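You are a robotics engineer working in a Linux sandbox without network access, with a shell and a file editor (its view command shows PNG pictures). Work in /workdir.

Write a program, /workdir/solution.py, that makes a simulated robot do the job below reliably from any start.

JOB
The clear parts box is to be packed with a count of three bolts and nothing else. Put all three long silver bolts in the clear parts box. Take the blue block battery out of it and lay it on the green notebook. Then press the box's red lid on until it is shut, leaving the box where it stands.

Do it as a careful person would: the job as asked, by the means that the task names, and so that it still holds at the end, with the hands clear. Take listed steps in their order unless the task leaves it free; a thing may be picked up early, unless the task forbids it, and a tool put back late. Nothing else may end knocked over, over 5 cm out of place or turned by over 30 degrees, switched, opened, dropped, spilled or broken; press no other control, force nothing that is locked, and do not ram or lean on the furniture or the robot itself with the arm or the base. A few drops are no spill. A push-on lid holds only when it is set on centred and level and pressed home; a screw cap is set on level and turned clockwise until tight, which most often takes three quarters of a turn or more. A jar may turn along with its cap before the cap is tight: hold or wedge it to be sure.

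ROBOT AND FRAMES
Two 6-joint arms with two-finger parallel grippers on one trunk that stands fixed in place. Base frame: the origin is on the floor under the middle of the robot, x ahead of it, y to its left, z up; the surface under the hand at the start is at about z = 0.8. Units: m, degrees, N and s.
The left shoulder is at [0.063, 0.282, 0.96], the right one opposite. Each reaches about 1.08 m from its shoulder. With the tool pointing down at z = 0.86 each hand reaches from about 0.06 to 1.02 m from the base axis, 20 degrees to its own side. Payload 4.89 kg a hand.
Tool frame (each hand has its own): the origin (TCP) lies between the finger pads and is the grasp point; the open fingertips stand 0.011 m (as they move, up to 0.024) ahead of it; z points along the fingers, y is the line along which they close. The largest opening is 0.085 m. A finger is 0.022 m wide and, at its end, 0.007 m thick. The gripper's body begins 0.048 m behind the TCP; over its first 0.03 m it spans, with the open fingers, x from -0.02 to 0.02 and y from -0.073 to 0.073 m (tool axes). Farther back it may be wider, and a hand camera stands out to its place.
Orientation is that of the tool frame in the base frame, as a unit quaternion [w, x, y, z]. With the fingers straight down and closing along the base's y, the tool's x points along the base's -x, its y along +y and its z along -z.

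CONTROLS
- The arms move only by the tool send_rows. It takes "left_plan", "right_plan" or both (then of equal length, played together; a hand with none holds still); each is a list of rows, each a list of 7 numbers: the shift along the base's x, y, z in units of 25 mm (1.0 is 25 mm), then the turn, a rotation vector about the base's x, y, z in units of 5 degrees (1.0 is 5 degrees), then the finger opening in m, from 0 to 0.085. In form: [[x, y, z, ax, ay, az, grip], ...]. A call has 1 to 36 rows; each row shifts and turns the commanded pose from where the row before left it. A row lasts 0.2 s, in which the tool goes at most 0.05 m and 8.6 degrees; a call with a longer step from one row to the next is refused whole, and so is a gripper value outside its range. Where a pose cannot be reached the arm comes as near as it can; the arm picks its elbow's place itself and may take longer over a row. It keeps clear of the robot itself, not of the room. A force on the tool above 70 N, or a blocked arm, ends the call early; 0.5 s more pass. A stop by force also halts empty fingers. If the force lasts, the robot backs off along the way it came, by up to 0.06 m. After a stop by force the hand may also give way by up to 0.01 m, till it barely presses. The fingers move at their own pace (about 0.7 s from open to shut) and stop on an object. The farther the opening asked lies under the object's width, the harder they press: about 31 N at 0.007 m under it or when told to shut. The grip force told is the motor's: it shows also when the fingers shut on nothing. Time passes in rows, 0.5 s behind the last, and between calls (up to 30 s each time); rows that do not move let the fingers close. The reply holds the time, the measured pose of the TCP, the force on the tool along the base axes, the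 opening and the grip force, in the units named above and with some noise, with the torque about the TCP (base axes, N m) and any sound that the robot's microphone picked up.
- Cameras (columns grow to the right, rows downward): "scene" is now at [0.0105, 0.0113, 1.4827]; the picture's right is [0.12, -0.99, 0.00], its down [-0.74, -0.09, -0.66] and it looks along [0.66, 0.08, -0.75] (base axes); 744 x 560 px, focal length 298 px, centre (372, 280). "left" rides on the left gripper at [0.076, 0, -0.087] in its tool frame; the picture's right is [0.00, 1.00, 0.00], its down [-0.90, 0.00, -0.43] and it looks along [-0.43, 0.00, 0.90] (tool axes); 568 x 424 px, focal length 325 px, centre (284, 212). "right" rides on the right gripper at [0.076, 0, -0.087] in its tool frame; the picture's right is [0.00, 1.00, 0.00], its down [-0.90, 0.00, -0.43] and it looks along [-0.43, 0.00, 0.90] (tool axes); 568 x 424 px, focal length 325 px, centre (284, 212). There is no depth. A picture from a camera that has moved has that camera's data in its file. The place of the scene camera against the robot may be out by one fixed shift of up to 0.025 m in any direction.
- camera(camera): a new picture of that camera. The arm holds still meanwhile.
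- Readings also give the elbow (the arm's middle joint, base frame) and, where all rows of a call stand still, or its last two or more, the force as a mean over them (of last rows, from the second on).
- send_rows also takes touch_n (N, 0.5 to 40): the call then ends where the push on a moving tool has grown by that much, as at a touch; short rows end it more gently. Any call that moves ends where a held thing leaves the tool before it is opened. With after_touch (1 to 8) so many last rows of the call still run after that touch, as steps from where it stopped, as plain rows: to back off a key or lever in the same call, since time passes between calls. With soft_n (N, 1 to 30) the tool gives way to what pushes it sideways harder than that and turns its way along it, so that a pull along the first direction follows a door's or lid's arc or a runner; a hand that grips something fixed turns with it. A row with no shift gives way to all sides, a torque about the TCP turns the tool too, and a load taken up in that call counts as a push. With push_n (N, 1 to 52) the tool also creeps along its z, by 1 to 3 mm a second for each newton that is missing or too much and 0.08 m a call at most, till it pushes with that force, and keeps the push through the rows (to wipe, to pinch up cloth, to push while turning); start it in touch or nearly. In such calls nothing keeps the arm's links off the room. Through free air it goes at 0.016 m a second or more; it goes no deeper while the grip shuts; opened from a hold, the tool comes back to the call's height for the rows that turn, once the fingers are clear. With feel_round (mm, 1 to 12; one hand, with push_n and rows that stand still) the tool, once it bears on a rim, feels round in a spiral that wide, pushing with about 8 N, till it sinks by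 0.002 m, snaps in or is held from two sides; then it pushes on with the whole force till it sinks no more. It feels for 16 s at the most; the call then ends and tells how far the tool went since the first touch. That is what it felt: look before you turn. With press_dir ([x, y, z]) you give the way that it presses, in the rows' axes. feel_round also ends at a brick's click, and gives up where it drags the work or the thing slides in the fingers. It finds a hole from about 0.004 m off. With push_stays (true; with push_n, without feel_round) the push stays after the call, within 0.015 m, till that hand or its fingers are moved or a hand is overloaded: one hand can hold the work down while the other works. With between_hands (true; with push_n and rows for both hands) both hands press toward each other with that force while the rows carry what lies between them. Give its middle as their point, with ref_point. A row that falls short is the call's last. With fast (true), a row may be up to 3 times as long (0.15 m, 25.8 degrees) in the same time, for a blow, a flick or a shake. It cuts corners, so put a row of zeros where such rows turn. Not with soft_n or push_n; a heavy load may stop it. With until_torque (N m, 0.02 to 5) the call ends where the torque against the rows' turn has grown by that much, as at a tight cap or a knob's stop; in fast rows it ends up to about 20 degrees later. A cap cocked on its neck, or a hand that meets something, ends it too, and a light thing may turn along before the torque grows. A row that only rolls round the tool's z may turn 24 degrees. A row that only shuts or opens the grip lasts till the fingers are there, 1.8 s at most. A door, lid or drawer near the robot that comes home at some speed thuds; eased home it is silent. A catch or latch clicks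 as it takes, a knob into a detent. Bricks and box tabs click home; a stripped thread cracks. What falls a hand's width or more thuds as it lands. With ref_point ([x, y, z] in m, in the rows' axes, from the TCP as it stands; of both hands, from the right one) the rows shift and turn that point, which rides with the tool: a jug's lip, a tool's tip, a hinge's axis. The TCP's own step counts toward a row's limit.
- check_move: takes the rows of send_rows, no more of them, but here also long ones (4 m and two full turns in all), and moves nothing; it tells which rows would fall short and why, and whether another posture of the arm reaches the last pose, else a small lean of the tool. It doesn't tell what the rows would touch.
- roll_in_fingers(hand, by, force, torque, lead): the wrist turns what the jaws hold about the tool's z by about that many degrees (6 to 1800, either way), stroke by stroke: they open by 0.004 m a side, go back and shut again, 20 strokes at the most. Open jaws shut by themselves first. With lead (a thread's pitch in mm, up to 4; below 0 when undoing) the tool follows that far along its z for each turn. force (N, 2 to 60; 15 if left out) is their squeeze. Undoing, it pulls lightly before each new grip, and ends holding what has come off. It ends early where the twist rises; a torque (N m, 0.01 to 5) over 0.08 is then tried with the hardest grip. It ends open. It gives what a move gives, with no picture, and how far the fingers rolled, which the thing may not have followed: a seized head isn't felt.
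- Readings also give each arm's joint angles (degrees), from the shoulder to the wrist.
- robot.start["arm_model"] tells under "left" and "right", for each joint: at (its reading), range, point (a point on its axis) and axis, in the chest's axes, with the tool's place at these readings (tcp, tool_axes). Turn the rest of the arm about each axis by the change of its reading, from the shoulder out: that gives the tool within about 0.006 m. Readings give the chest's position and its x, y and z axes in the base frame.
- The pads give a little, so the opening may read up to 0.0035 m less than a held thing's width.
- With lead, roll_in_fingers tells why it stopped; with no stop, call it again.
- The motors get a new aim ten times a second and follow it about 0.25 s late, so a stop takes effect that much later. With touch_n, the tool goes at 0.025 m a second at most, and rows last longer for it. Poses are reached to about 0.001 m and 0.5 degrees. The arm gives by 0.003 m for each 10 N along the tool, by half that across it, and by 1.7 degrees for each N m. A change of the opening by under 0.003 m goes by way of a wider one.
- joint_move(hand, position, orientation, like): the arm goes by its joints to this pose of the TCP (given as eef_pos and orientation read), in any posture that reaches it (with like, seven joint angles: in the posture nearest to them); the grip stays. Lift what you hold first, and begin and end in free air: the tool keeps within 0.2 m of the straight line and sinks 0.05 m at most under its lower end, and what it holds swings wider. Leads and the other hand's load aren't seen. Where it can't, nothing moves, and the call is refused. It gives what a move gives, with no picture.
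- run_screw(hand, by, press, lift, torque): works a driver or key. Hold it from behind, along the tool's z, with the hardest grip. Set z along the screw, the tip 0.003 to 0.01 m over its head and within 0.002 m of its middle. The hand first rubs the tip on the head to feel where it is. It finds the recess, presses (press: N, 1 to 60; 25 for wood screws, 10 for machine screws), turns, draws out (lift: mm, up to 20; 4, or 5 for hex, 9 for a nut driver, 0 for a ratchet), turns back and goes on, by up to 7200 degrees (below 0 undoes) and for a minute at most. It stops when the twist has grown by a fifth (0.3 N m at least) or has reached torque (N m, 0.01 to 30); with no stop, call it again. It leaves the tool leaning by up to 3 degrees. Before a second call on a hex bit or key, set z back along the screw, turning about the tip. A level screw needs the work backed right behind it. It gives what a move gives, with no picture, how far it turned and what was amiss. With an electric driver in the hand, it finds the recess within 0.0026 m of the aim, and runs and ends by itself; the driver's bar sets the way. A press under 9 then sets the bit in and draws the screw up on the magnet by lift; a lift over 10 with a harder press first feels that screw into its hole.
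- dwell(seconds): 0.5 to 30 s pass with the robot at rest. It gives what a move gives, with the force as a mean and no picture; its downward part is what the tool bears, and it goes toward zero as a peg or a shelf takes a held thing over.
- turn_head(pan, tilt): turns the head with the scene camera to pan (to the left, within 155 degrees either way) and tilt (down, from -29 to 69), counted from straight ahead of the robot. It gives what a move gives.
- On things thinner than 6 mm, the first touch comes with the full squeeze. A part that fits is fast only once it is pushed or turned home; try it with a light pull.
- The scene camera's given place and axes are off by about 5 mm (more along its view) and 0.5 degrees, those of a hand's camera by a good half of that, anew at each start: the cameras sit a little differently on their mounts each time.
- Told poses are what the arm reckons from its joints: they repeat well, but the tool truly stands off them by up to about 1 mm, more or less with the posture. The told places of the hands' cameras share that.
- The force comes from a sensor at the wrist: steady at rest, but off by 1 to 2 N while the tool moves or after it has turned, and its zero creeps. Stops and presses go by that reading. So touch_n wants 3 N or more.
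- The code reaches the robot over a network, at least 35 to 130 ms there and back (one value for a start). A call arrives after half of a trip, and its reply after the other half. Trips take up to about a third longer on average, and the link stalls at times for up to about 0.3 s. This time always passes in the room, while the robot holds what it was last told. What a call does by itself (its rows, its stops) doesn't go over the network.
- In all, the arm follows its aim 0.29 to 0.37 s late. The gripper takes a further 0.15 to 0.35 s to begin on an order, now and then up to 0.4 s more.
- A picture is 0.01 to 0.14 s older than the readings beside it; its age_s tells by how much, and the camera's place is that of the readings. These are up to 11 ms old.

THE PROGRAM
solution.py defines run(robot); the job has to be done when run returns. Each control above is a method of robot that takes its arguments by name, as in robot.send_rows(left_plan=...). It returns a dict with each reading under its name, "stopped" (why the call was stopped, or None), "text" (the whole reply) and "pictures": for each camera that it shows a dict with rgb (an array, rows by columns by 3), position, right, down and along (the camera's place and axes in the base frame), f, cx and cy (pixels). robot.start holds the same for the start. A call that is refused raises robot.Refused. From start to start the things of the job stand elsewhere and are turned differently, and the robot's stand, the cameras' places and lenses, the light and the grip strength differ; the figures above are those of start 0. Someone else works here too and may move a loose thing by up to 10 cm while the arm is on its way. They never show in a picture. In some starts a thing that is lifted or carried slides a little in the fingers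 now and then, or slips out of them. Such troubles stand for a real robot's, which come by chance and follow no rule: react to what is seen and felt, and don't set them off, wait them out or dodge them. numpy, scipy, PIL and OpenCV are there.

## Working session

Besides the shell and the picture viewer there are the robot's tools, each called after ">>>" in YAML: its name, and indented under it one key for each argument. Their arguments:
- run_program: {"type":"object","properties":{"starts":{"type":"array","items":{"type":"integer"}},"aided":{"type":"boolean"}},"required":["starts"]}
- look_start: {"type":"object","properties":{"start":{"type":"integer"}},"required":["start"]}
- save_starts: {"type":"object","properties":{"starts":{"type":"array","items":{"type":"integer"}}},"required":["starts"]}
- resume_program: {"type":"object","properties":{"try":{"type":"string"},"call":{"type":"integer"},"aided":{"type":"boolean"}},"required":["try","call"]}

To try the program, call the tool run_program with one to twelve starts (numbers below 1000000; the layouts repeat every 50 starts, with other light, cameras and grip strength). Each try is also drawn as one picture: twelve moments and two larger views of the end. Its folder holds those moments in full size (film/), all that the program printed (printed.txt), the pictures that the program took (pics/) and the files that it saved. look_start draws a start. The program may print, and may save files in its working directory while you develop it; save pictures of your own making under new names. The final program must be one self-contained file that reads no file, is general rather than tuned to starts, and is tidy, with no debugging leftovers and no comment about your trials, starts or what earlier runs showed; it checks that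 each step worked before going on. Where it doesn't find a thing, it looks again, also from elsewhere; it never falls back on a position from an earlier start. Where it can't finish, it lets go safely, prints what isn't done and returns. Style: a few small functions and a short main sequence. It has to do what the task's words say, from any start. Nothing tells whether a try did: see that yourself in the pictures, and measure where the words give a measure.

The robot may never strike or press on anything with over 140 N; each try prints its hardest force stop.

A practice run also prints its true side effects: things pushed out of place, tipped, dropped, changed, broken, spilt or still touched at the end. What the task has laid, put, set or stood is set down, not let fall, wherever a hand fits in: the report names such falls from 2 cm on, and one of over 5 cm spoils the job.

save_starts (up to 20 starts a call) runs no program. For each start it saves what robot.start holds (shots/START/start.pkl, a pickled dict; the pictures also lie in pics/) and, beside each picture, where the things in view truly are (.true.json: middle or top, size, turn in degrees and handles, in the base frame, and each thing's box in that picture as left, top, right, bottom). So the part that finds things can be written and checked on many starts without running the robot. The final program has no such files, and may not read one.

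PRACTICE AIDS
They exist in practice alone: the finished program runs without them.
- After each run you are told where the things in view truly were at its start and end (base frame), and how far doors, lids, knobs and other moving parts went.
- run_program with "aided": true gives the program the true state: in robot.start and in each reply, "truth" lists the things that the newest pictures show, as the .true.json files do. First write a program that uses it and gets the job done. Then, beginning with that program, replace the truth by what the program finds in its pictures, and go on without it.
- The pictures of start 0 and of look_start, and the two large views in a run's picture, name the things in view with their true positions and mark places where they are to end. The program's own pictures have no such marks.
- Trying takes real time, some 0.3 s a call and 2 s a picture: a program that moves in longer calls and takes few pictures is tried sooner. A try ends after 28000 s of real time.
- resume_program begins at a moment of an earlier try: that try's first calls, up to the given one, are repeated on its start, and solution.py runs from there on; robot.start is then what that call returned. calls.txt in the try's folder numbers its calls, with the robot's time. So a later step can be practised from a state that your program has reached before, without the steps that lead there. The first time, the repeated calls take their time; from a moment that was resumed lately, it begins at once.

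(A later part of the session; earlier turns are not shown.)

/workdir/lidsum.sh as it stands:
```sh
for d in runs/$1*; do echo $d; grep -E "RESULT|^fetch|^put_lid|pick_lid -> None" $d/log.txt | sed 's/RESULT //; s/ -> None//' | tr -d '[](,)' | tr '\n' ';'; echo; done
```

>>> run_program:
  starts: [152,153,165,167]
  aided: true

```text
start 152: the program ran to its end; ended at 663 s after 482 calls; force stops 0; side effects: none; picture: runs/057_start152/film.png
truly, at the start (base frame, m): long bolt middle [0.688, 0.025, 0.817], turned 134.0 degrees; clear parts box middle [0.976, 0.156, 0.83], turned -135.0 degrees; long bolt middle [0.757, -0.047, 0.817], turned 134.0 degrees; long bolt middle [0.746, 0.081, 0.817], turned 134.0 degrees; block battery middle [0.951, 0.131, 0.828], turned -135.0 degrees; notebook middle [0.752, 0.016, 0.806], turned -136.0 degrees; hand brush middle [0.568, -0.133, 0.818], turned -132.0 degrees; lid middle [0.689, -0.18, 0.818], turned -135.0 degrees; pliers middle [0.744, -0.291, 0.808], turned -143.0 degrees
truly, at the end (base frame, m): clear parts box middle [0.975, 0.16, 0.83], turned -136.0 degrees; block battery middle [0.755, 0.013, 0.822], turned -169.0 degrees; notebook middle [0.752, 0.016, 0.806], turned -136.0 degrees; lid middle [0.689, -0.181, 0.818], turned 45.0 degrees; hand brush middle [0.568, -0.133, 0.818], turned -132.0 degrees; pliers middle [0.744, -0.291, 0.808], turned -143.0 degrees; insulating tape middle [0.75, -0.467, 0.809], turned -135.0 degrees; black fan lead middle [0.907, -0.333, 0.802]; cross screwdriver middle [0.895, -0.145, 0.815], turned -131.0 degrees; top tool cabinet drawer middle [0.705, -0.14, 0.537], slid to 0.0 (shut 0.0, open 0.315)
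truly, parts that move: fan rotor turns from 0 (shut) to 360 (open) degrees: 0 at the start, 0 to 0 on the way, 0 at the end; top tool cabinet drawer slides from 0 (shut) to 315 (open) mm: 0 at the start, 0 to 0 on the way, 0 at the end; second tool cabinet drawer slides from 0 (shut) to 315 (open) mm: 0 at the start, 0 to 0 on the way, 0 at the end

start 153: the program ran to its end; ended at 635 s after 489 calls; force stops 0; side effects: none; picture: runs/057_start153/film.png
truly, at the start (base frame, m): long bolt middle [0.712, 0.001, 0.817], turned 136.0 degrees; clear parts box middle [0.976, 0.156, 0.83], turned -135.0 degrees; long bolt middle [0.784, -0.069, 0.817], turned 136.0 degrees; long bolt middle [0.768, 0.058, 0.817], turned 136.0 degrees; block battery middle [0.951, 0.131, 0.828], turned -135.0 degrees; notebook middle [0.777, -0.006, 0.806], turned -134.0 degrees; hand brush middle [0.568, -0.133, 0.818], turned -132.0 degrees; lid middle [0.689, -0.18, 0.818], turned -135.0 degrees; pliers middle [0.744, -0.291, 0.808], turned -143.0 degrees
truly, at the end (base frame, m): long bolt middle [0.714, 0.002, 0.816], turned 136.0 degrees; clear parts box middle [0.975, 0.155, 0.83], turned -135.0 degrees; long bolt middle [0.786, -0.067, 0.816], turned 136.0 degrees; long bolt middle [0.769, 0.06, 0.816], turned 136.0 degrees; block battery middle [0.776, 0.001, 0.826], turned -85.0 degrees; notebook middle [0.777, -0.006, 0.806], turned -134.0 degrees
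truly, parts that move: fan rotor turns from 0 (shut) to 360 (open) degrees: 0 at the start, 0 to 0 on the way, 0 at the end; top tool cabinet drawer slides from 0 (shut) to 315 (open) mm: 0 at the start, 0 to 0 on the way, 0 at the end; second tool cabinet drawer slides from 0 (shut) to 315 (open) mm: 0 at the start, 0 to 0 on the way, 0 at the end
The battery slipped out of the fingers.
The battery slipped out of the fingers.
The battery slipped out of the fingers.
The fingers missed the lid.
The fingers missed the lid.
The fingers missed the lid.
The fingers missed the lid.
The fingers missed the lid.
The fingers missed the lid.
The fingers missed the lid.
The fingers missed the lid.
The fingers missed the lid.
The fingers missed the lid.
The fingers missed the lid.
The fingers missed the lid.
The fingers missed the lid.
The fingers missed the lid.
The fingers missed the lid.
The fingers missed the lid.

start 165: the program ran to its end; ended at 579 s after 410 calls; force stops 0; side effects: none; picture: runs/057_start165/film.png
truly, at the start (base frame, m): long bolt middle [0.815, 0.082, 0.817], turned -36.0 degrees; clear parts box middle [0.94, 0.191, 0.83], turned -135.0 degrees; long bolt middle [0.734, 0.141, 0.817], turned -36.0 degrees; long bolt middle [0.768, 0.017, 0.817], turned -36.0 degrees; block battery middle [0.916, 0.166, 0.828], turned -135.0 degrees; notebook middle [0.75, 0.08, 0.806], turned 54.0 degrees; lid middle [0.654, -0.145, 0.818], turned -135.0 degrees; pliers middle [0.709, -0.256, 0.808], turned -143.0 degrees; hand brush middle [0.533, -0.098, 0.818], turned -132.0 degrees; insulating tape middle [0.714, -0.431, 0.809], turned -135.0 degrees; black fan lead middle [0.872, -0.298, 0.802]; cross screwdriver middle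 [0.859, -0.109, 0.815], turned -131.0 degrees
truly, at the end (base frame, m): block battery middle [0.75, 0.083, 0.822], turned 10.0 degrees; notebook middle [0.75, 0.08, 0.806], turned 54.0 degrees; lid middle [0.654, -0.145, 0.818], turned -135.0 degrees; hand brush middle [0.533, -0.098, 0.818], turned -132.0 degrees; pliers middle [0.709, -0.256, 0.808], turned -143.0 degrees; insulating tape middle [0.714, -0.431, 0.809], turned -135.0 degrees; black fan lead middle [0.872, -0.298, 0.802]; cross screwdriver middle [0.859, -0.109, 0.815], turned -131.0 degrees; top tool cabinet drawer middle [0.67, -0.104, 0.537], slid to 0.0 (shut 0.0, open 0.315); red fan lead middle [1.004, -0.277, 0.802]
truly, parts that move: fan rotor turns from 0 (shut) to 360 (open) degrees: 0 at the start, 0 to 0 on the way, 0 at the end; top tool cabinet drawer slides from 0 (shut) to 315 (open) mm: 0 at the start, 0 to 0 on the way, 0 at the end; second tool cabinet drawer slides from 0 (shut) to 315 (open) mm: 0 at the start, 0 to 0 on the way, 0 at the end

start 167: the program crashed; ended at 261 s after 169 calls; force stops 0; side effects: none; picture: runs/057_start167/film.png
truly, at the start (base frame, m): long bolt middle [0.765, 0.11, 0.817], turned -32.0 degrees; clear parts box middle [0.905, 0.226, 0.83], turned -135.0 degrees; long bolt middle [0.68, 0.163, 0.817], turned -32.0 degrees; long bolt middle [0.722, 0.042, 0.817], turned -32.0 degrees; block battery middle [0.88, 0.202, 0.828], turned -135.0 degrees; notebook middle [0.7, 0.103, 0.806], turned 58.0 degrees; lid middle [0.619, -0.109, 0.818], turned -135.0 degrees; hand brush middle [0.498, -0.062, 0.818], turned -132.0 degrees; pliers middle [0.674, -0.221, 0.808], turned -143.0 degrees; cross screwdriver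 middle [0.824, -0.074, 0.815], turned -131.0 degrees; insulating tape middle [0.679, -0.396, 0.809], turned -135.0 degrees; black fan lead middle [0.836, -0.263, 0.802]
truly, at the end (base frame, m): block battery middle [0.699, 0.11, 0.822], turned -170.0 degrees; notebook middle [0.7, 0.103, 0.806], turned 58.0 degrees; lid middle [0.588, -0.161, 0.818], turned -148.0 degrees; hand brush middle [0.498, -0.062, 0.818], turned -132.0 degrees; pliers middle [0.674, -0.221, 0.808], turned -143.0 degrees; insulating tape middle [0.679, -0.396, 0.809], turned -135.0 degrees; black fan lead middle [0.836, -0.263, 0.802]; cross screwdriver middle [0.824, -0.074, 0.815], turned -131.0 degrees; top tool cabinet drawer middle [0.635, -0.069, 0.537], slid to 0.0 (shut 0.0, open 0.315); red fan lead middle [0.969, -0.242, 0.802]
truly, parts that move: fan rotor turns from 0 (shut) to 360 (open) degrees: 0 at the start, 0 to 0 on the way, 0 at the end; top tool cabinet drawer slides from 0 (shut) to 315 (open) mm: 0 at the start, 0 to 0 on the way, 0 at the end; second tool cabinet drawer slides from 0 (shut) to 315 (open) mm: 0 at the start, 0 to 0 on the way, 0 at the end
The lid slipped out of the fingers.
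Traceback (most recent call last):
ValueError: not enough values to unpack (expected 2, got 0)

During handling of the above exception, another exception occurred:

Traceback (most recent call last):
  File "solution.py", line 869, in run
    try: globals().get('experiment', _run)(Spy(robot))
         ~~~~~~~~~~~~~~~~~~~~~~~~~~~~~~~~~^^^^^^^^^^^^
  File "solution.py", line 883, in experiment
    TAB_GRIP = inv(pick_lid(hand, things))
numpy.linalg.LinAlgError: 0-dimensional array given. Array must be at least two-dimensional
```

```bash
cd /workdir && sh lidsum.sh 057
```

```text
runs/057_start152
drop 8 0.825 -0.025 0.825 -136.0 4;ok 197 0.976 0.158 0.83 -135.0 0;put_lid_back;drop 10 0.852 0.031 0.825 -135.0 4;ok 285 0.976 0.156 0.83 -136.0 0;put_lid_back;drop 9 0.846 -0.026 0.82 -99.0 3;put_lid_back;ok 452 0.975 0.16 0.83 -136.0 0;put_lid_back;drop 9 0.835 -0.007 0.825 59.0 4;ok 543 0.975 0.161 0.83 -136.0 0;put_lid_back;drop 6 0.777 -0.057 0.829 46.0 11;ok 635 0.975 0.16 0.83 -136.0 0;put_lid_back;
runs/057_start153
drop 7 0.816 -0.02 0.835 -141.0 15;put_lid_back;fetch_lid;ok 265 0.975 0.155 0.83 -135.0 0;put_lid_back;drop 11 0.865 0.035 0.825 -129.0 4;pick_lid;pick_lid;pick_lid;fetch_lid;pick_lid;pick_lid;pick_lid;fetch_lid;pick_lid;pick_lid;pick_lid;fetch_lid;pick_lid;pick_lid;pick_lid;fetch_lid;pick_lid;pick_lid;pick_lid;fetch_lid;pick_lid;pick_lid;pick_lid;fetch_lid;FAIL the lid did not snap shut;
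runs/057_start165
drop 8 0.781 0.022 0.831 -139.0 10;ok 176 0.94 0.191 0.83 -135.0 0;put_lid_back;drop 10 0.817 0.069 0.829 -134.0 10;ok 267 0.941 0.191 0.83 -135.0 0;put_lid_back;drop 11 0.821 0.071 0.829 -129.0 10;ok 362 0.941 0.19 0.83 -136.0 0;put_lid_back;drop 7 0.771 0.011 0.83 -135.0 9;ok 456 0.94 0.19 0.83 -136.0 0;put_lid_back;drop 8 0.777 0.015 0.831 -132.0 9;ok 549 0.941 0.188 0.83 -136.0 0;put_lid_back;
runs/057_start167
drop 6 0.718 0.025 0.825 -139.0 4;pick_lid;ok 212 0.904 0.226 0.83 -135.0 0;put_lid_back;pick_lid;
```

```bash
cd /workdir && wc -l core.py dev.py && sed -n 1,420p core.py
```

```text
  820 core.py
   51 dev.py
  871 total
"""Pack three bolts into the clear parts box, lay its battery on the notebook and press its lid shut.

Poses are 4 x 4 frames in the base frame. The left hand works; the right one only fetches a lid out of its reach.
"""
from itertools import product

import cv2
import numpy as np
from numpy.linalg import inv, norm
from scipy import ndimage
from scipy.optimize import least_squares
from scipy.spatial.transform import Rotation

TABLE = 0.8
TRAVEL = TABLE + 0.115  # height of the TCP at which the fingers, with a bolt in them, clear the box
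PARKED = {"left": (0.5, 0.35, 1.15), "right": (0.35, -0.55, 1.1)}
OPEN = 0.085
BOLTS = 3
# Each body is a stack of rounded rectangles from the bottom up: length, width, corner radius, height.
BODIES = {
    "box": [(0.14, 0.07, 0.018, 0), (0.1625, 0.0908, 0.0265, 0.0595)],
    "box's hollow": [(0.132, 0.062, 0.026, 0), (0.154, 0.082, 0.034, 0.0595)],
    "lid": [(0.1698, 0.0978, 0.03, 0.01), (0.1698, 0.0978, 0.03, 0.0235), (0.1668, 0.0948, 0.0285, 0.027)],
    "notebook": [(0.15, 0.21, 0.002, 0.013)],
    "standing battery": [(0.026, 0.0175, 0.002, 0), (0.026, 0.0175, 0.002, 0.044)],
    "flat battery": [(0.044, 0.026, 0.002, 0), (0.044, 0.026, 0.002, 0.0175)],
    "edgewise battery": [(0.044, 0.0175, 0.002, 0), (0.044, 0.0175, 0.002, 0.026)],
}
COLOURS = {"lid": (1, -1, 0), "notebook": (-1, 2, -1), "battery": (-1, 0, 1)}
BOX_FLOOR, RIM = 0.004, 0.0603
LID_RESTING = 0.0425  # height of the lid's tabs over the table when it is set on; pressed home it is 2 mm lower
# What a fit may change: x, y, z (mm), yaw, pitch, roll (degrees) of the thing, then of the camera on its mount.
ON_TABLE, ANY_POSE, MOUNT = [0, 1, 3], [0, 1, 2, 3, 4, 5], [6, 7, 8, 9, 10, 11]
STIFFNESS = np.repeat([0.05, 0.1, 0.5, 10], 3)


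class Trouble(Exception):
    """A step cannot be finished."""


# Geometry

def pose(xyz=(0, 0, 0), yaw=0, pitch=0, roll=0):
    frame = np.eye(4)
    frame[:3, :3] = Rotation.from_euler("ZYX", [yaw, pitch, roll], degrees=True).as_matrix()
    frame[:3, 3] = xyz
    return frame


def tool(xyz, heading=0, lean=0):
    """A hand pointing down with its camera opposite the heading; lean swings the fingertips toward the heading."""
    return pose(xyz, heading, 180 - lean)


def raised(frame, by):
    return pose((0, 0, by)) @ frame


def drawn_back(grip):
    return grip @ pose((0, 0, -0.065))


def place(frame, points):
    return np.asarray(points) @ frame[:3, :3].T + frame[:3, 3]


def apart(a, b):
    return norm((a - b)[:2, 3])


def yaw_of(frame, near=0):
    """The direction of the frame's x axis, or its reverse if that is closer to near."""
    return (np.degrees(np.arctan2(frame[1, 0], frame[0, 0])) - near + 90) % 180 - 90 + near


def tilt_of(frame):
    return np.degrees(np.arccos(min(abs(frame[2, 2]), 1)))


def outward(frame):
    """The same symmetric thing with its x axis pointing away from the robot."""
    return frame if frame[:2, 0] @ frame[:2, 3] > 0 else frame @ pose(yaw=180)


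def heading_and_tilt(frame):
    """A hand's orientation in terms that can be interpolated without winding the wrist past its stop."""
    turn = Rotation.from_matrix(frame[:3, :3] * [-1, 1, -1])
    heading = (2 * np.degrees(np.arctan2(*turn.as_quat()[2:])) + 200) % 360 - 200
    return np.r_[heading, (turn * Rotation.from_euler("z", -heading, degrees=True)).as_rotvec(degrees=True)]


def corners(body):
    angles = np.radians(np.add.outer([0, 90, 180, 270], np.linspace(0.01, 89.99, 7)).ravel())
    ways = np.c_[np.cos(angles), np.sin(angles)]
    return np.vstack([np.c_[np.sign(ways) * [length / 2 - radius, width / 2 - radius] + ways * radius, [z] * len(ways)]
                      for length, width, radius, z in body])


def beside(things, name, points, body=None):
    """How far points lie outside a thing's side wall (negative within it)."""
    x, y, z = place(inv(things[name]), points).T
    *sizes, heights = np.transpose(BODIES[body or name])
    length, width, radius = (np.interp(z, heights, size) for size in sizes)
    over = np.array([abs(x) - length / 2, abs(y) - width / 2]) + radius
    return norm(np.maximum(over, 0), axis=0) + np.minimum(over.max(0), 0) - radius


def top(things, name):
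    return things[name][2, 3] + BODIES[name][-1][3]


def grounded(things, frame):
    """The frame moved down onto the surface under it."""
    for name in ("lid", "notebook"):
        if beside(things, name, frame[:3, 3]) < 0:
            return raised(frame, top(things, name) - frame[2, 3])
    return raised(frame, TABLE + BOX_FLOOR * (beside(things, "box", frame[:3, 3]) < 0) - frame[2, 3])


def fingertips(opening):
    """The middle between the fingertips in the tool frame."""
    return pose((0, 0, np.interp(opening, [0, 0.02, 0.045, 0.065, OPEN], [0.024, 0.0236, 0.0215, 0.0175, 0.011])))


def pressing(point, heading=0, lean=16):
    """A hand that leans back for reach and bears on a point with the edge of its shut fingertips."""
    return tool(point, heading, lean) @ pose((-0.011, 0, 0)) @ inv(fingertips(0))


def finger(opening, side):
    """Points on one finger and its links, in the tool frame."""
    back = np.linspace(0, 0.1, 21)
    half = np.interp(back, [0.03, 0.042, 0.085, 0.09], [0.011, 0.02, 0.02, 0.038])
    outer = np.interp(back, [0.02, 0.037, 0.048, 0.087], [*(opening / 2 + np.array([0.008, 0.016, 0.031])), 0.068])
    points = [np.c_[x * half, side * (opening / 2 + y * (outer - opening / 2)), -back]
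              for x, y in product((-1, 0, 1), (0, 0.5, 1))]
    return place(fingertips(opening), np.vstack(points))


def fingers(grip, opening):
    return place(grip, np.vstack([finger(opening, side) for side in (-1, 1)]))


def room(things, grip, opening):
    """The least distance between the fingers and the things that stand around a grip."""
    points, gaps = fingers(grip, opening), [1]
    for name in ("box", "notebook", "lid"):
        side, above = beside(things, name, points), points[:, 2] - top(things, name)
        if name == "box" and beside(things, name, (grip @ fingertips(opening))[:3, 3]) < 0:
            side = -beside(things, name, points, "box's hollow")
        if above.min() < -0.003:
            gaps.append(np.maximum(side, above).min())
    return min(gaps)


# Seeing

class Picture:
    def __init__(self, shot, mount=np.eye(4)):
        self.rgb = np.float32(shot["rgb"])
        self.told = pose(shot["position"])
        self.told[:3, :3] = np.c_[shot["right"], shot["down"], shot["along"]]
        self.frame = self.told @ mount
        self.focal, self.middle = shot["f"], np.array([shot["cx"], shot["cy"]]) - 0.5
        pale = self.rgb.min(2)
        self.white = np.median(self.rgb[pale >= np.percentile(pale, 85)], axis=0)

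    def project(self, points, shift=np.eye(4)):
        seen = place(inv(self.frame @ shift), points)
        return self.middle + self.focal * seen[..., :2] / np.maximum(seen[..., 2:], 0.01)

    def sample(self, pixels):
        """Colours at a grid of pixels; NaN where the picture shows nothing."""
        return cv2.remap(self.rgb, np.float32(pixels), None, cv2.INTER_LINEAR, borderValue=[np.nan] * 3)

    def flat(self, plane, half, cell):
        """A true-to-scale view of a square on a plane, and the place of each of its cells."""
        steps = np.arange(-round(half / cell), round(half / cell) + 1) * cell
        points = place(plane, np.dstack(np.meshgrid(steps, steps, 0)))
        return self.sample(self.project(points)), points

    def tint(self, colours, name):
        """A value that is higher on the thing than around it. The clear box only dims a pale ground."""
        if name == "box":
            return np.where((colours > 0.5 * self.white).all(-1), -colours.sum(-1), np.nan)
        return np.maximum(colours @ np.float32(COLOURS[name.split()[-1]]), 0)


def match(picture, name, guess, half, cell):
    """Slide and turn a thing's outline around a guess: the share of it that lies on edges at best, and where."""
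    shape = corners(BODIES[name])
    plane = pose((*guess[:2, 3], place(guess, shape)[:, 2].max()))
    size = int(1.6 * norm(shape, axis=1).max() / cell)
    view, points = picture.flat(plane, half + size * cell, cell)
    down, right = np.nan_to_num(np.gradient(cv2.GaussianBlur(picture.tint(view, name), (3, 3), 1)))
    steep = np.hypot(down, right) + 3
    flux = -np.gradient(down / steep, axis=0) - np.gradient(right / steep, axis=1)
    eye, best = place(inv(plane), picture.frame[:3, 3]), (0, guess)
    for yaw in range(0, 180, 5):
        turned = pose(yaw=yaw) @ inv(plane) @ guess
        rays = place(turned, shape) - eye
        outline = cv2.convexHull(np.int32(np.round((eye - rays * eye[2] / rays[:, 2:])[:, :2] / cell + size)))
        kernel = cv2.fillConvexPoly(np.zeros((2 * size + 1,) * 2, np.float32), outline, 1 / cv2.arcLength(outline, True))
        _, score, _, (column, row) = cv2.minMaxLoc(cv2.filter2D(flux, -1, kernel)[size:-size, size:-size])
        if score > best[0]:
            best = score, pose(points[row + size, column + size]) @ turned
    return best


def best_match(picture, name, guesses, half, cell=0.004):
    return max((match(picture, name, guess, half, cell) for guess in guesses), key=lambda found: found[0])


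def edges(picture, name, frame, reach):
    """Points on a thing's outline, their normals in the picture, the outermost edge along each, and how many show."""
    shape = corners(BODIES[name])
    pixels = picture.project(place(frame, shape))
    hull = cv2.convexHull(np.float32(pixels), returnPoints=False).ravel()
    hull = np.r_[hull, hull[0]]
    sides = np.diff(pixels[hull], axis=0)
    way = np.r_[0, np.cumsum(norm(sides, axis=1))]
    stations = np.linspace(0, way[-1], 240, endpoint=False)
    points = np.transpose([np.interp(stations, way, axis) for axis in shape[hull].T])
    normals = (sides[:, ::-1] * [1, -1] / np.diff(way)[:, None])[np.digitize(stations, way) - 1]
    lines = picture.project(place(frame, points))[:, None] - normals[:, None] * np.arange(-reach, reach, 0.2)[:, None]
    rise = ndimage.gaussian_filter1d(picture.tint(picture.sample(lines), name), 4, order=1, truncate=2.5)
    shown = np.isfinite(rise[:, rise.shape[1] // 2])
    rise = np.nan_to_num(rise)
    peaks = (rise == ndimage.maximum_filter1d(rise, 11)) & (rise > np.maximum(0.4 * rise.max(1, keepdims=True), 0.8))
    found = shown & peaks.any(1)
    return points[found], normals[found], lines[found, peaks[found].argmax(1)], shown.sum()


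def fit(pictures, name, frame, free, reaches=(16, 8, 4, 4)):
    """Pull a thing's outline onto the edges in the pictures: the share of it that then agrees, and its pose."""
    def changes(values):
        change = np.zeros(12)
        change[free] = values
        return [pose(part[:3] / 1000, *part[3:]) for part in (change[:6], change[6:])]

    def misfits(values):
        thing, camera = changes(values)
        errors = [np.sum((picture.project(place(frame @ thing, points), camera) - found) * normals, 1)
                  for picture, (points, normals, found, _) in zip(pictures, outlines)]
        return np.r_[values * STIFFNESS[free], np.arcsinh(np.concatenate(errors) * 4 / reach)]

    for reach in reaches:
        outlines = [edges(picture, name, frame, reach) for picture in pictures]
        result = least_squares(misfits, np.zeros(len(free)), method="lm")
        thing, camera = changes(result.x)
        frame = frame @ thing
        for picture in pictures:
            picture.frame = picture.frame @ camera
    return np.sum(abs(result.fun[len(free):]) < 1.2) / sum(max(outline[3], 40) for outline in outlines), frame


def ridges(looks, axis):
    """From 0 to 1: how much each cell differs alike from both of its neighbours 4 cells away."""
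    contrast = (looks - np.roll(looks, 4, axis)) * (looks - np.roll(looks, -4, axis))
    height = np.sqrt(np.maximum(contrast @ np.ones(3, np.float32), 0))
    return height / (height + 0.08)


def both_ways(values, distance, axis):
    return np.array([np.roll(values, distance, axis), np.roll(values, -distance, axis)])


def bolt_scores(view, white):
    """For a millimetre grid: how well a grey shank fits along the rows, and how much it all looks like a bolt."""
    hidden = cv2.dilate(np.float32(np.isnan(view[..., 0])), np.ones((9, 9)))
    view = np.log((np.nan_to_num(view) + 15) / (white + 15)) @ np.float32([[1 / 3] * 3, [2, -2, 0], [1.2, 1.2, -2.4]]).T
    looks = cv2.blur(view, (5, 1))
    along, across = ridges(looks, 0), ridges(cv2.blur(view, (1, 2)), 1)
    silver = along * (looks[..., 0] > -1) * (np.hypot(looks[..., 1], looks[..., 2]) < 0.4) * (1 - hidden)
    shank = (cv2.erode(cv2.dilate(silver, np.ones((3, 1))), np.ones((1, 33))) + cv2.blur(silver, (43, 3))) / 2
    head = both_ways(cv2.dilate(cv2.blur(across, (3, 7)), np.ones((3, 7))), 19, 1).max(0)
    lines = cv2.erode(cv2.dilate(np.maximum(along, hidden), np.ones((3, 1))), np.ones((1, 11)))
    too_long = both_ways(cv2.dilate(lines, np.ones((13, 1))), 31, 1).max(0)
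    bristles = both_ways(cv2.blur(lines, (33, 7)), 12, 0).mean(0)
    letters = 1.8 * cv2.blur(across, (29, 13))
    return shank, 0.7 * shank + 0.3 * head - 0.7 * np.max([too_long, bristles, letters], axis=0) ** 2


def find_bolts(picture, near, half):
    """Scores and poses of what looks like bolts within half of a place on the ground, the clearest first."""
    bars = []
    for yaw in range(0, 180, 4):
        view, points = picture.flat(raised(pose(near[:3, 3], yaw), 0.003), half + 0.04, 0.001)
        shank, score = bolt_scores(view, picture.white)
        peaks = (shank > 0.4) & (shank == cv2.dilate(shank, np.ones((5, 21))))
        bars += zip(shank[peaks], cv2.dilate(score, np.ones((3, 9)))[peaks], (pose(at, yaw) for at in points[peaks]))
    distinct = []
    for _, score, bar in sorted(bars, key=lambda found: -found[0]):
        if all(norm(place(inv(other), bar[:3, 3]) / [0.03, 0.006, 1]) > 1 for _, other in distinct):
            distinct.append((score, bar))
    return sorted((found for found in distinct if apart(found[1], near) < half), key=lambda found: -found[0])


# Moving

class Hand:
    def __init__(self, robot, side, reply):
        self.robot, self.side, self.reply = robot, side, reply
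        self.opening, self.load, self.aloft = OPEN, None, True
        self.mount, self.misses, self.heard_snap = np.eye(4), [], False

    def frame(self):
        frame = pose(self.reply[self.side + "_eef_pos"])
        frame[:3, :3] = Rotation.from_quat(np.roll(self.reply[self.side + "_orientation"], -1)).as_matrix()
        return frame

    def gap(self):
        return self.reply[self.side + "_finger_gap"]

    def holds(self):
        return self.opening == 0 and self.gap() > 0.002

    def rows(self, goals, step, turn_step):
        rows = []
        for a, b in zip([self.frame(), *goals], goals):
            shift, first, last = b[:3, 3] - a[:3, 3], heading_and_tilt(a), heading_and_tilt(b)
            count = int(max(norm(shift) / step, norm(last - first) / turn_step)) + 1
            way = np.linspace(first, last, count + 1)
            turns = Rotation.from_rotvec(way[:, 1:], degrees=True) * Rotation.from_euler("z", way[:, :1], degrees=True)
            rows += [np.r_[shift / count / 0.025, turn / 5, self.opening].tolist()
                     for turn in (turns[1:] * turns[:-1].inv()).as_rotvec(degrees=True)]
        return rows

    def reaches(self, goal, *further):
        rows = self.rows([*self.way(goal), *further], 1, 40)
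        try:
            return "short" not in self.robot.check_move(**{self.side + "_plan": rows})["text"]
        except self.robot.Refused:
            return False

    def send(self, rows, **options):
        self.reply = self.robot.send_rows(**{self.side + "_plan": rows}, **options)
        self.heard_snap |= "snap" in str(self.reply.get("heard"))

    def move(self, *goals, step=0.035, **options):
        """Go through the goals in straight lines; False if something stopped the hand."""
        rows, self.aloft = self.rows(goals, step, min(7, 400 * step)), "touch_n" not in options
        for first in range(0, len(rows), 36):
            self.send(rows[first:first + 36], **options)
            if self.reply["stopped"]:
                return False
        return norm((self.frame() - goals[-1])[:3, 3]) < 0.006

    def way(self, goal):
        return [raised(end, TRAVEL - end[2, 3]) for end in (self.frame(), goal) if end[2, 3] < TRAVEL] + [goal]

    def travel(self, goal):
        return self.move(*self.way(goal))

    def hover(self, goal):
        return self.travel(raised(goal, max(TRAVEL - goal[2, 3], 0.04)))

    def park(self):
        self.travel(tool(PARKED[self.side]))

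    def feel(self, *goals, step=0.003, force=3):
        """Move gently; True if the hand touched something before the end."""
        return not self.move(*goals, step=step, touch_n=force)

    def grip(self, *openings):
        for opening in openings:
            self.opening = min(opening, OPEN)
            self.send([[0] * 6 + [self.opening]])
        return self.gap()

    def seize(self, name, grip, least, stages=()):
        """Shut the fingers, gently by stages, if they have come near the grip; a miss if they hold too little."""
        if self.frame()[2, 3] < grip[2, 3] + 0.009 and self.grip(*stages, 0) > least:
            self.load = name
            return True
        print(f"The fingers missed the {name}.")
        self.misses.append(grip)
        return False

    def let_go(self):
        """Set down what is still held in the air, open the fingers and draw back; True if the load had slipped."""
        if self.aloft and self.holds():
            self.feel(raised(self.frame(), TABLE - self.frame()[2, 3]), step=0.005)
        slipped = self.load is not None and not self.holds()
        if slipped:
            print(f"The {self.load} slipped out of the fingers.")
        self.load, gap = None, self.gap()
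        easing = [gap - 0.004, gap] if self.holds() and gap > 0.01 else []
        self.grip(*easing, gap + 0.008)
        self.hover(self.frame())
        return slipped

    def look(self, blanked=(-1, 1)):
        """A picture from the hand's camera, with the fingers on the given sides blanked out."""
        picture = Picture(self.robot.camera(camera=self.side)["pictures"][self.side], self.mount)
        for side in blanked:
            outline = cv2.convexHull(np.int32(picture.project(place(self.frame(), finger(self.gap(), side)))))
            for thickness in (cv2.FILLED, 12):
                cv2.drawContours(picture.rgb, [outline], 0, [np.nan] * 3, thickness)
        return picture

    def view(self, near, height, heading=135):
        """Look down at a place from a height over the table, as steeply and as near to the heading as the arm can."""
        for slant, turn in product((0, 20, 35), (0, -25, -60, 45, -100, 90, -140, 180)):
            camera = tool((*near[:2, 3], TABLE), heading + turn, slant) @ pose((0, 0, -height), pitch=15)
            goal = camera @ pose((-0.076, 0, 0.087))
            if self.reaches(goal):
                self.opening = 0 if self.holds() else OPEN
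                self.travel(goal)
                break
        return self.look()


def doubt(hand, things, grip, opening):
    """Above zero for a grip that lacks room or has missed before."""
    missed = sum(apart(grip, miss) < 0.007 and abs(grip[:3, 0] @ miss[:3, 0]) > 0.9 for miss in hand.misses)
    return 0.01 * missed - min(round(room(things, grip, opening), 3), 0.002)


def choose_grip(hand, things, grips):
```

```bash
cd /workdir && sed -n 420,900p core.py
```

```text
def choose_grip(hand, things, grips):
    """Of (grip, opening) pairs in order of preference, the least doubtful one in reach."""
    for grip, opening in sorted(grips, key=lambda pair: doubt(hand, things, *pair)):
        if hand.reaches(grip, drawn_back(grip)):
            return grip, opening
    raise Trouble("a thing lies out of reach")


# Finding

def spot(robot, name):
    """A thing's rough place, from the head camera."""
    guesses = [pose((x, y, TABLE)) for x, y in product(np.arange(0.4, 1.1, 0.2), np.arange(-0.5, 0.6, 0.2))]
    for pan in (0, -25, 25):
        robot.turn_head(pan=pan, tilt=42)
        score, frame = best_match(Picture(robot.camera(camera="scene")["pictures"]["scene"]), name, guesses, 0.1)
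        if score > 0.68:
            return frame
    raise Trouble(f"the {name} is not to be seen")


def locate(hand, things, name, height, heading=135, along=0):
    """Measure a thing from above a point on its long axis, following it if it has moved; gives the picture."""
    for _ in range(5):
        picture = hand.view(things[name] @ pose((along, 0, 0)), height, heading)
        lifts, free = ((0, 0.02, 0.045), ANY_POSE) if name == "lid" else ((0,), ON_TABLE)
        score, frame = best_match(picture, name, [pose((*things[name][:2, 3], TABLE + lift)) for lift in lifts], 0.15)
        if score < 0.45:
            hand.park()
            things[name] = spot(hand.robot, name)
            continue
        centred = apart(frame, things[name]) < 0.025
        things[name] = outward(fit([picture], name, frame, free)[1])
        if centred:
            return picture
    raise Trouble(f"the {name} could not be measured")


def surroundings(things):
    """Places, each with a heading for the hand, whose views cover the bench around the notebook and the box."""
    middle = pose((things["notebook"] + things["box"])[:3, 3] / 2, yaw_of(things["box"]))
    lanes = ((0, 135), (-0.1, 45), (0.07, 90))
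    return [(middle @ pose((x, y, 0)), heading) for y, heading in lanes for x in (0, 0.12, -0.12, 0.24, -0.24)]


def survey(hand, things):
    """Find the things, and learn from three views of the lid how the camera truly sits on the hand."""
    Hand(hand.robot, "right", hand.reply).park()
    hand.park()
    things.update({name: spot(hand.robot, name) for name in ("box", "notebook", "lid")})
    for _ in range(4):
        pictures = [locate(hand, things, "lid", *view) for view in ((0.3, -135), (0.23, 20), (0.26, 110))]
        agreement, things["lid"] = fit(pictures, "lid", pose((*things["lid"][:2, 3], TABLE), yaw_of(things["lid"])), ON_TABLE + MOUNT)
        if agreement > 0.85:
            hand.mount = inv(pictures[0].told) @ pictures[0].frame
            return
    raise Trouble("the views of the lid do not agree")


# The bolts

def loose_bolts(things, picture, near, half, least):
    """Bolts outside the box. The farther from it and from the notebook, the clearer one has to be."""
    for score, bolt in find_bolts(picture, grounded(things, near), half):
        off_box, off_notebook = (beside(things, name, bolt[:3, 3]) for name in ("box", "notebook"))
        if off_box > 0 and score > max(least, 0.4 + 1.6 * min(off_box, off_notebook, 0.15)):
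            yield grounded(things, bolt)


def confirm_bolt(hand, things, sighted):
    """The same bolt as measured from close above, or from aside where the box's rim hides it; else None."""
    aside = sighted + 0.08 * (sighted - things["box"]) / apart(sighted, things["box"])
    for near, heading in ((sighted, 110), (sighted, 20), (aside, 65)):
        for bolt in loose_bolts(things, hand.view(near, 0.22, heading), sighted, 0.016, 0.4):
            if abs(bolt[:3, 0] @ sighted[:3, 0]) > 0.95:
                return bolt
    return None


def next_bolt(hand, things):
    """A bolt outside the box, looked for on the notebook first and then all around; None if there is none."""
    def views():
        yield locate(hand, things, "notebook", 0.34, 110), things["notebook"]
        yield from ((hand.view(near, 0.27, heading), near) for near, heading in surroundings(things))

    def misses(bolt):
        return sum(apart(bolt, miss) < 0.016 for miss in hand.misses)

    for picture, near in views():
        for sighted in sorted(loose_bolts(things, picture, near, 0.16, 0.5), key=misses):
            bolt = confirm_bolt(hand, things, sighted) if misses(sighted) < 8 else None
            if bolt is not None:
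                return bolt
    return None


def bolt_grips(bolt):
    """Across the shank if there is room, else askew, else end to end."""
    styles = ((0, 0.02), (0, 0.012), (35, 0.032), (-35, 0.032), (90, 0.06))
    for lean, (skew, opening), shift, flip in product((0, -9, 9, -25, 25), styles, (0, 0.008, -0.008), (0, -180)):
        tips = tool(bolt[:3, 3], yaw_of(bolt @ pose(yaw=skew), 60) + flip, lean) @ pose((shift, 0, 0))
        lowest = place(tips, [[-0.011, 0, 0], [0.011, 0, 0]])[:, 2].min()
        if bolt[2, 3] - lowest < 0.002:
            yield raised(tips, bolt[2, 3] - lowest) @ inv(fingertips(opening)), opening


def way_in(things, grip, opening):
    """The way to a grip: where the fingers have no room to come down on it, they come in from the side."""
    def clearance(entry):
        return min(room(things, raised(entry, height), opening) for height in (0, 0.05))

    if clearance(grip) > 0.012:
        return [grip]
    asides = [pose(away * pose(yaw=yaw)[:3, 0]) @ grip for away, yaw in product((0.018, 0.03), range(0, 360, 30))]
    aside = max(asides, key=lambda entry: min(clearance(entry), 0.015) - 0.3 * apart(entry, grip))
    return [aside, 1.1 * grip - 0.1 * aside, grip]


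def pick_bolt(hand, things, bolt):
    """Feel for the ground beside the bolt, pinch it and lift it; True if it is held."""
    grip, hand.opening = choose_grip(hand, things, bolt_grips(bolt))
    way = [raised(point, 0.008) for point in way_in(things, grip, hand.opening)]
    hand.hover(way[0])
    if not hand.feel(*way, step=0.005, force=6):
        hand.feel(raised(grip, -0.016), step=0.002)
    seized = hand.seize("bolt", grip, 0.002, [hand.opening - 0.011])
    return seized and hand.move(way[0]) and hand.hover(way[0]) and hand.holds()


def put_bolt(hand, things, slot):
    """Lower the held bolt to the box's floor beside the battery; False if it was lost on the way."""
    for _ in range(3):
        release = things["box"] @ tool((slot, 0, BOX_FLOOR + 0.01), 90, -20) @ inv(fingertips(0))
        if not hand.hover(release) or not hand.holds():
            break
        if fit([hand.look()], "box", things["box"], ON_TABLE, (8, 4))[0] > 0.75:
            hand.feel(release, step=0.005)
            return hand.frame()[2, 3] < TABLE + RIM
        locate(hand, things, "box", 0.3)
    return False


def lay_aside(hand, things):
    """Set a bolt that is held end to end on the notebook, where it can be taken across."""
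    goal = pose((*(things["notebook"] - hand.frame())[:2, 3], 0)) @ hand.frame()
    if hand.move(goal):
        hand.feel(raised(goal, TABLE - goal[2, 3]), step=0.005)


def box_floor(hand, things, battery_at):
    """How far each millimetre of the box's floor stands out from its surroundings; infinite at the battery."""
    picture = locate(hand, things, "box", 0.24, along=battery_at)
    view = np.nan_to_num(picture.flat(raised(things["box"], BOX_FLOOR + 0.003), 0.082, 0.001)[0][40:-40])
    view = cv2.GaussianBlur(view, (0, 0), 0.8)
    shade, blue = np.log(view.mean(2) + 15), picture.tint(view, "battery")
    battery = cv2.dilate(blue, np.ones((11, 11))) > np.median(blue) + 25
    return np.where(battery, np.inf, abs(shade - ndimage.median_filter(shade, 21)))


def pack_bolts(hand, things):
    """A bolt that slips on the way counts only if something new lies in the box and none is to be found outside."""
    locate(hand, things, "box", 0.3)
    _, battery = find_battery(hand, things, things["box"])
    battery_at = (inv(things["box"]) @ battery)[0, 3]
    floor, put, fell_in = box_floor(hand, things, battery_at), 0, 0
    for _ in range(24):
        bolt = next_bolt(hand, things) if put < BOLTS else None
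        if bolt is None:
            break
        held, delivered = pick_bolt(hand, things, bolt), False
        if held and hand.gap() > 0.02:
            lay_aside(hand, things)
        elif held:
            delivered = put_bolt(hand, things, battery_at - np.copysign(0.053 - 0.004 * put, battery_at))
        slipped = hand.let_go() and not delivered
        before, floor = floor, box_floor(hand, things, battery_at)
        new_area = np.sum(np.isfinite(floor) & (floor > cv2.dilate(before, None) + 0.06))
        put, fell_in = put + delivered, fell_in + (slipped and new_area > 20)
        log("CHANGE", delivered, new_area)
    if bolt is not None or put + fell_in < BOLTS:
        raise Trouble(f"only {put + fell_in} of the {BOLTS} bolts are known to be in the box")


# The battery

def battery_in(picture, guess):
    """How well the battery's best fitting body (standing or lying) agrees with the picture, its pose and that body."""
    found = [(0, guess, None)]
    for body in (name for name in BODIES if "battery" in name):
        score, frame = match(picture, body, guess, 0.16, 0.0015)
        if score > 0.55:
            agreement, frame = fit([picture], body, frame, ON_TABLE, (8, 6, 4))
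            found.append((score + agreement, outward(frame), body))
    return max(found, key=lambda option: option[0])


def find_battery(hand, things, near):
    """The battery's body and pose, seen from straight above it; looks near a place first, then all around."""
    for battery, heading in [(near, 135)] + surroundings(things):
        for height in (0.28, 0.22, 0.22):
            guess = grounded(things, pose((*battery[:2, 3], TABLE)))
            score, battery, body = battery_in(hand.view(guess, height, heading), guess)
            if body is None:
                break
            if score > 1.15 and apart(battery, guess) < 0.015:
                return body, battery
    raise Trouble("the battery is not to be seen")


def battery_grips(body, battery):
    """A standing battery is taken aslant where there is room, so that the hand can tip it flat; else from above."""
    length, width, _, height = BODIES[body][-1]
    aslant = list(product([-0.003], [28], (-90, 90, 0, 180))) if body == "standing battery" else []
    from_above = list(product((0, -0.005, 0.005, -0.01, 0.01), (0, 12, -12, 22, -22), (0, 180, 90, -90)))
    for shift, lean, yaw in aslant + from_above:
        span = length if yaw % 180 else width
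        tips = battery @ pose(yaw=yaw) @ tool((shift, 0, height - 0.013), 0, lean)
        yield tips @ inv(fingertips(span)), 1.2 * span + 0.006


def slide_battery(hand, things, body, battery):
    """With the shut fingers on its top, slide the battery to the middle of the box and square it with the walls."""
    box = things["box"]
    skew = (yaw_of(battery) - yaw_of(box) + 45) % 90 - 45
    point = place(0.85 * battery + 0.15 * box, (0, 0, BODIES[body][-1][3]))
    start, hand.opening = choose_grip(hand, things, [(pressing(point, skew / 2, lean), 0) for lean in (3, 16, 28)])
    if hand.hover(start) and hand.feel(raised(start, -0.008), step=0.005):
        hand.move(pose((*box[:2, 3], point[2]), -skew) @ pose(-point) @ hand.frame(), step=0.005, push_n=4)


def lay_battery(hand, things, body, battery):
    """Carry the battery to the notebook, no higher than need be, and lay it down; False if it was missed or lost."""
    grip, hand.opening = choose_grip(hand, things, battery_grips(body, battery))
    lies_in_box = body != "standing battery" and beside(things, "box", battery[:3, 3]) < 0
    if lies_in_box and doubt(hand, things, grip, hand.opening) > 0:
        slide_battery(hand, things, body, battery)
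        return False
    hand.travel(drawn_back(grip))
    hand.feel(grip, step=0.005)
    if not hand.seize("battery", grip, 0.014):
        return False
    middle, target = place(battery, (0, 0, BODIES[body][-1][3] / 2)), place(things["notebook"], (0, 0, 0.022))
    line = np.linspace((*middle[:2], TABLE + RIM), (*target[:2], TABLE + RIM), 12)
    line[beside(things, "box", line) < 0.045, 2] += 0.048  # clears the rim even after sliding down to the fingertips
    goal = tool(target, 100, -62 if tilt_of(grip) > 25 else 0) @ pose(-place(inv(hand.frame()), middle))
    lifted, *way = [pose(point - middle) @ hand.frame() for point in line]
    carried = hand.move(lifted) and hand.move(*way, raised(goal, 0.035)) and hand.holds()
    return carried and hand.feel(raised(goal, -0.012)) and hand.holds()


def move_battery(hand, things, laid=False):
    near = things["notebook" if laid else "box"]
    for _ in range(16):
        locate(hand, things, "notebook" if laid else "box", 0.33)
        body, battery = find_battery(hand, things, near)
        if laid and body != "standing battery" and beside(things, "notebook", battery[:3, 3]) < -0.02:
            return
        laid, near = lay_battery(hand, things, body, battery), hand.frame()
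        hand.let_go()
    raise Trouble("the battery does not lie on the notebook")


# The lid

# The lid's way onto the rim: x, y, depth (mm), pitch, roll. The near tab and then one long side dip
# first and are drawn against the wall, which centres the lid on the box before it goes level.
SEATING = [(-3, 0, -9, -3, 0), (-3, 0, 0, -3, 0), (3, 0, 0, -3, 0), (3, 0, 5, 0, 0), (2, -3, 5, 0, 4),
           (2, -3, 10, 0, 4), (2, 3, 10, 0, 4), (2, 3, 14, 0, 0), (0, 0, 14, 0, 0), (0, 0, 22, 0, 0)]


def lid_grips(lid):
    """On the side edges of an end tab, just clear of the lid's body. Leaning away from it reaches farthest."""
    for (lean, x), yaw in product(((-12, -0.082), (0, -0.083), (12, -0.0867)), (0, 180)):
        tips = lid @ pose(yaw=yaw) @ tool((x, 0, 0.006), 180, lean) @ pose((-0.011, 0, 0))
        yield tips @ inv(fingertips(0.05)), 0.068


def pick_lid(hand, things):
    """Pinch the lid and lift it. Gives its pose in the tool frame, or None if it had moved, was missed or is lost."""
    grip, hand.opening = choose_grip(hand, things, lid_grips(things["lid"]))
    held = outward(inv(grip) @ things["lid"])
    lid = grip @ held
    hand.hover(grip)
    agreement, seen = fit([hand.look()], "lid", lid, ON_TABLE)
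    if agreement < 0.5 or apart(seen, lid) > 0.008:
        return None
    hand.feel(lid @ raised(inv(held), 0.03), step=0.005)
    hand.feel(grip)
    if not hand.seize("lid", raised(grip, 0.005), 0.047, (0.056, 0.052)) or hand.gap() > 0.053:
        return None
    return carry_lid(hand, things, held, [raised(lid, max(TABLE + RIM + 0.035 - lid[2, 3], 0.04))])


def carry_lid(hand, things, held, goals):
    """Bring the lid to each goal, measuring after each how it sits in the tool frame; None if it is lost."""
    for goal in goals:
        arrived = hand.move(goal @ inv(held), step=0.025)
        things["lid"] = hand.frame() @ held
        if not arrived or hand.gap() < 0.04:
            return None
        agreement, lid = fit([hand.look(blanked=())], "lid", things["lid"], ANY_POSE, (40, 30, 16, 8, 4, 4))
        if agreement > 0.6:
            held = inv(hand.frame()) @ lid
    return held


def seated(things, lid):
    on_box = inv(things["box"]) @ lid
    return norm(on_box[:2, 3]) < 0.008 and tilt_of(on_box) < 2 and abs(on_box[2, 3] - LID_RESTING) < 0.003


def put_lid_back(hand, things, held):
    """Set the held lid down where it first lay, turning it as little as the arm's reach allows."""
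    rest = things["lid's place"]
    yaw = yaw_of(rest, heading_and_tilt(hand.frame())[0] + 180)
    goal, _ = choose_grip(hand, things, [(pose(rest[:3, 3], yaw + turn) @ inv(held), 0.05) for turn in (0, 180)])
    if carry_lid(hand, things, held, [raised(goal, RIM + 0.03) @ held]) is not None:
        hand.feel(raised(goal, -0.005), step=0.005)
    hand.misses.clear()


def set_lid_on(hand, things, held):
    """Set the held lid on the box, or back at its place if this grip does not reach there or it will not seat."""
    rim = raised(things["box"], RIM)
    way = [rim @ pose((-0.2, 0, 0.035))] if apart(things["lid"], rim) > 0.22 else []
    for nudged in (rim, rim @ pose((0.0015, 0.001, 0))):
        way.append(raised(nudged, 0.03))
        if not hand.reaches(*way @ inv(held)):
            break
        held, way = carry_lid(hand, things, held, way), []
        if held is None:
            return
        first, *others = [nudged @ pose((x / 1000, y / 1000, 0), 0, *tilt) @ pose((0, 0, -depth / 1000)) @ inv(held)
                          for x, y, depth, *tilt in SEATING]
        hand.move(first, step=0.005)
        if hand.feel(*others, step=0.0025, force=4) and seated(things, hand.frame() @ held):
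            return
        hand.hover(hand.frame())
    put_lid_back(hand, things, held)


def fetch_lid(hand, things):
    """The right hand puts a lid that the left one cannot get at back at its place."""
    hand.park()
    other = Hand(hand.robot, "right", hand.reply)
    other.misses, hand.misses = hand.misses, []
    try:
        held = pick_lid(other, things)
        if held is not None:
            put_lid_back(other, things, held)
    finally:
        other.let_go()
        other.park()


def press_lid(hand, things):
    """Press the lid's middle with the shut fingers."""
    goal, hand.opening = pressing(place(things["lid"], (0, 0, 0.023))), 0
    hand.travel(raised(goal, 0.02))
    hand.feel(raised(goal, -0.024), step=0.002, force=35)
    hand.hover(goal)


def close_box(hand, things):
    """The box is shut when the lid has been pressed and was heard to snap or is seen to have sunk."""
    things["lid's place"], presses = things["lid"], 0
    for _ in range(18):
        locate(hand, things, "lid", 0.33, -135)
        grips = (grip for grip, opening in lid_grips(things["lid"]) if doubt(hand, things, grip, opening) < 0.015)
        if hand.heard_snap or seated(things, things["lid"]):
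            sunk = things["lid"][2, 3] < TABLE + LID_RESTING - 0.001
            if (presses > 0 and hand.heard_snap) or (presses > 1 and sunk):
                return
            press_lid(hand, things)
            presses += 1
        elif any(hand.reaches(grip, drawn_back(grip)) for grip in grips):
            if apart(things["lid"], things["box"]) > 0.14:
                locate(hand, things, "box", 0.29, -135)
            held = pick_lid(hand, things)
            if held is not None:
                set_lid_on(hand, things, held)
            hand.let_go()
        else:
            fetch_lid(hand, things)
    raise Trouble("the lid did not snap shut")


STEPS = [("finding the things", survey), ("putting the bolts in the box", pack_bolts),
         ("laying the battery on the notebook", move_battery), ("shutting the lid", close_box),
         ("checking the battery", lambda hand, things: move_battery(hand, things, laid=True))]


def run(robot):
    hand, things = Hand(robot, "left", robot.start), {}
    for number, (_, step) in enumerate(STEPS):
        try:
            step(hand, things)
        except (Trouble, robot.Refused) as trouble:
            print(f"Stopped: {trouble}. Not done: " + ", ".join(name for name, _ in STEPS[number:]) + ".")
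            break
    hand.let_go()
```

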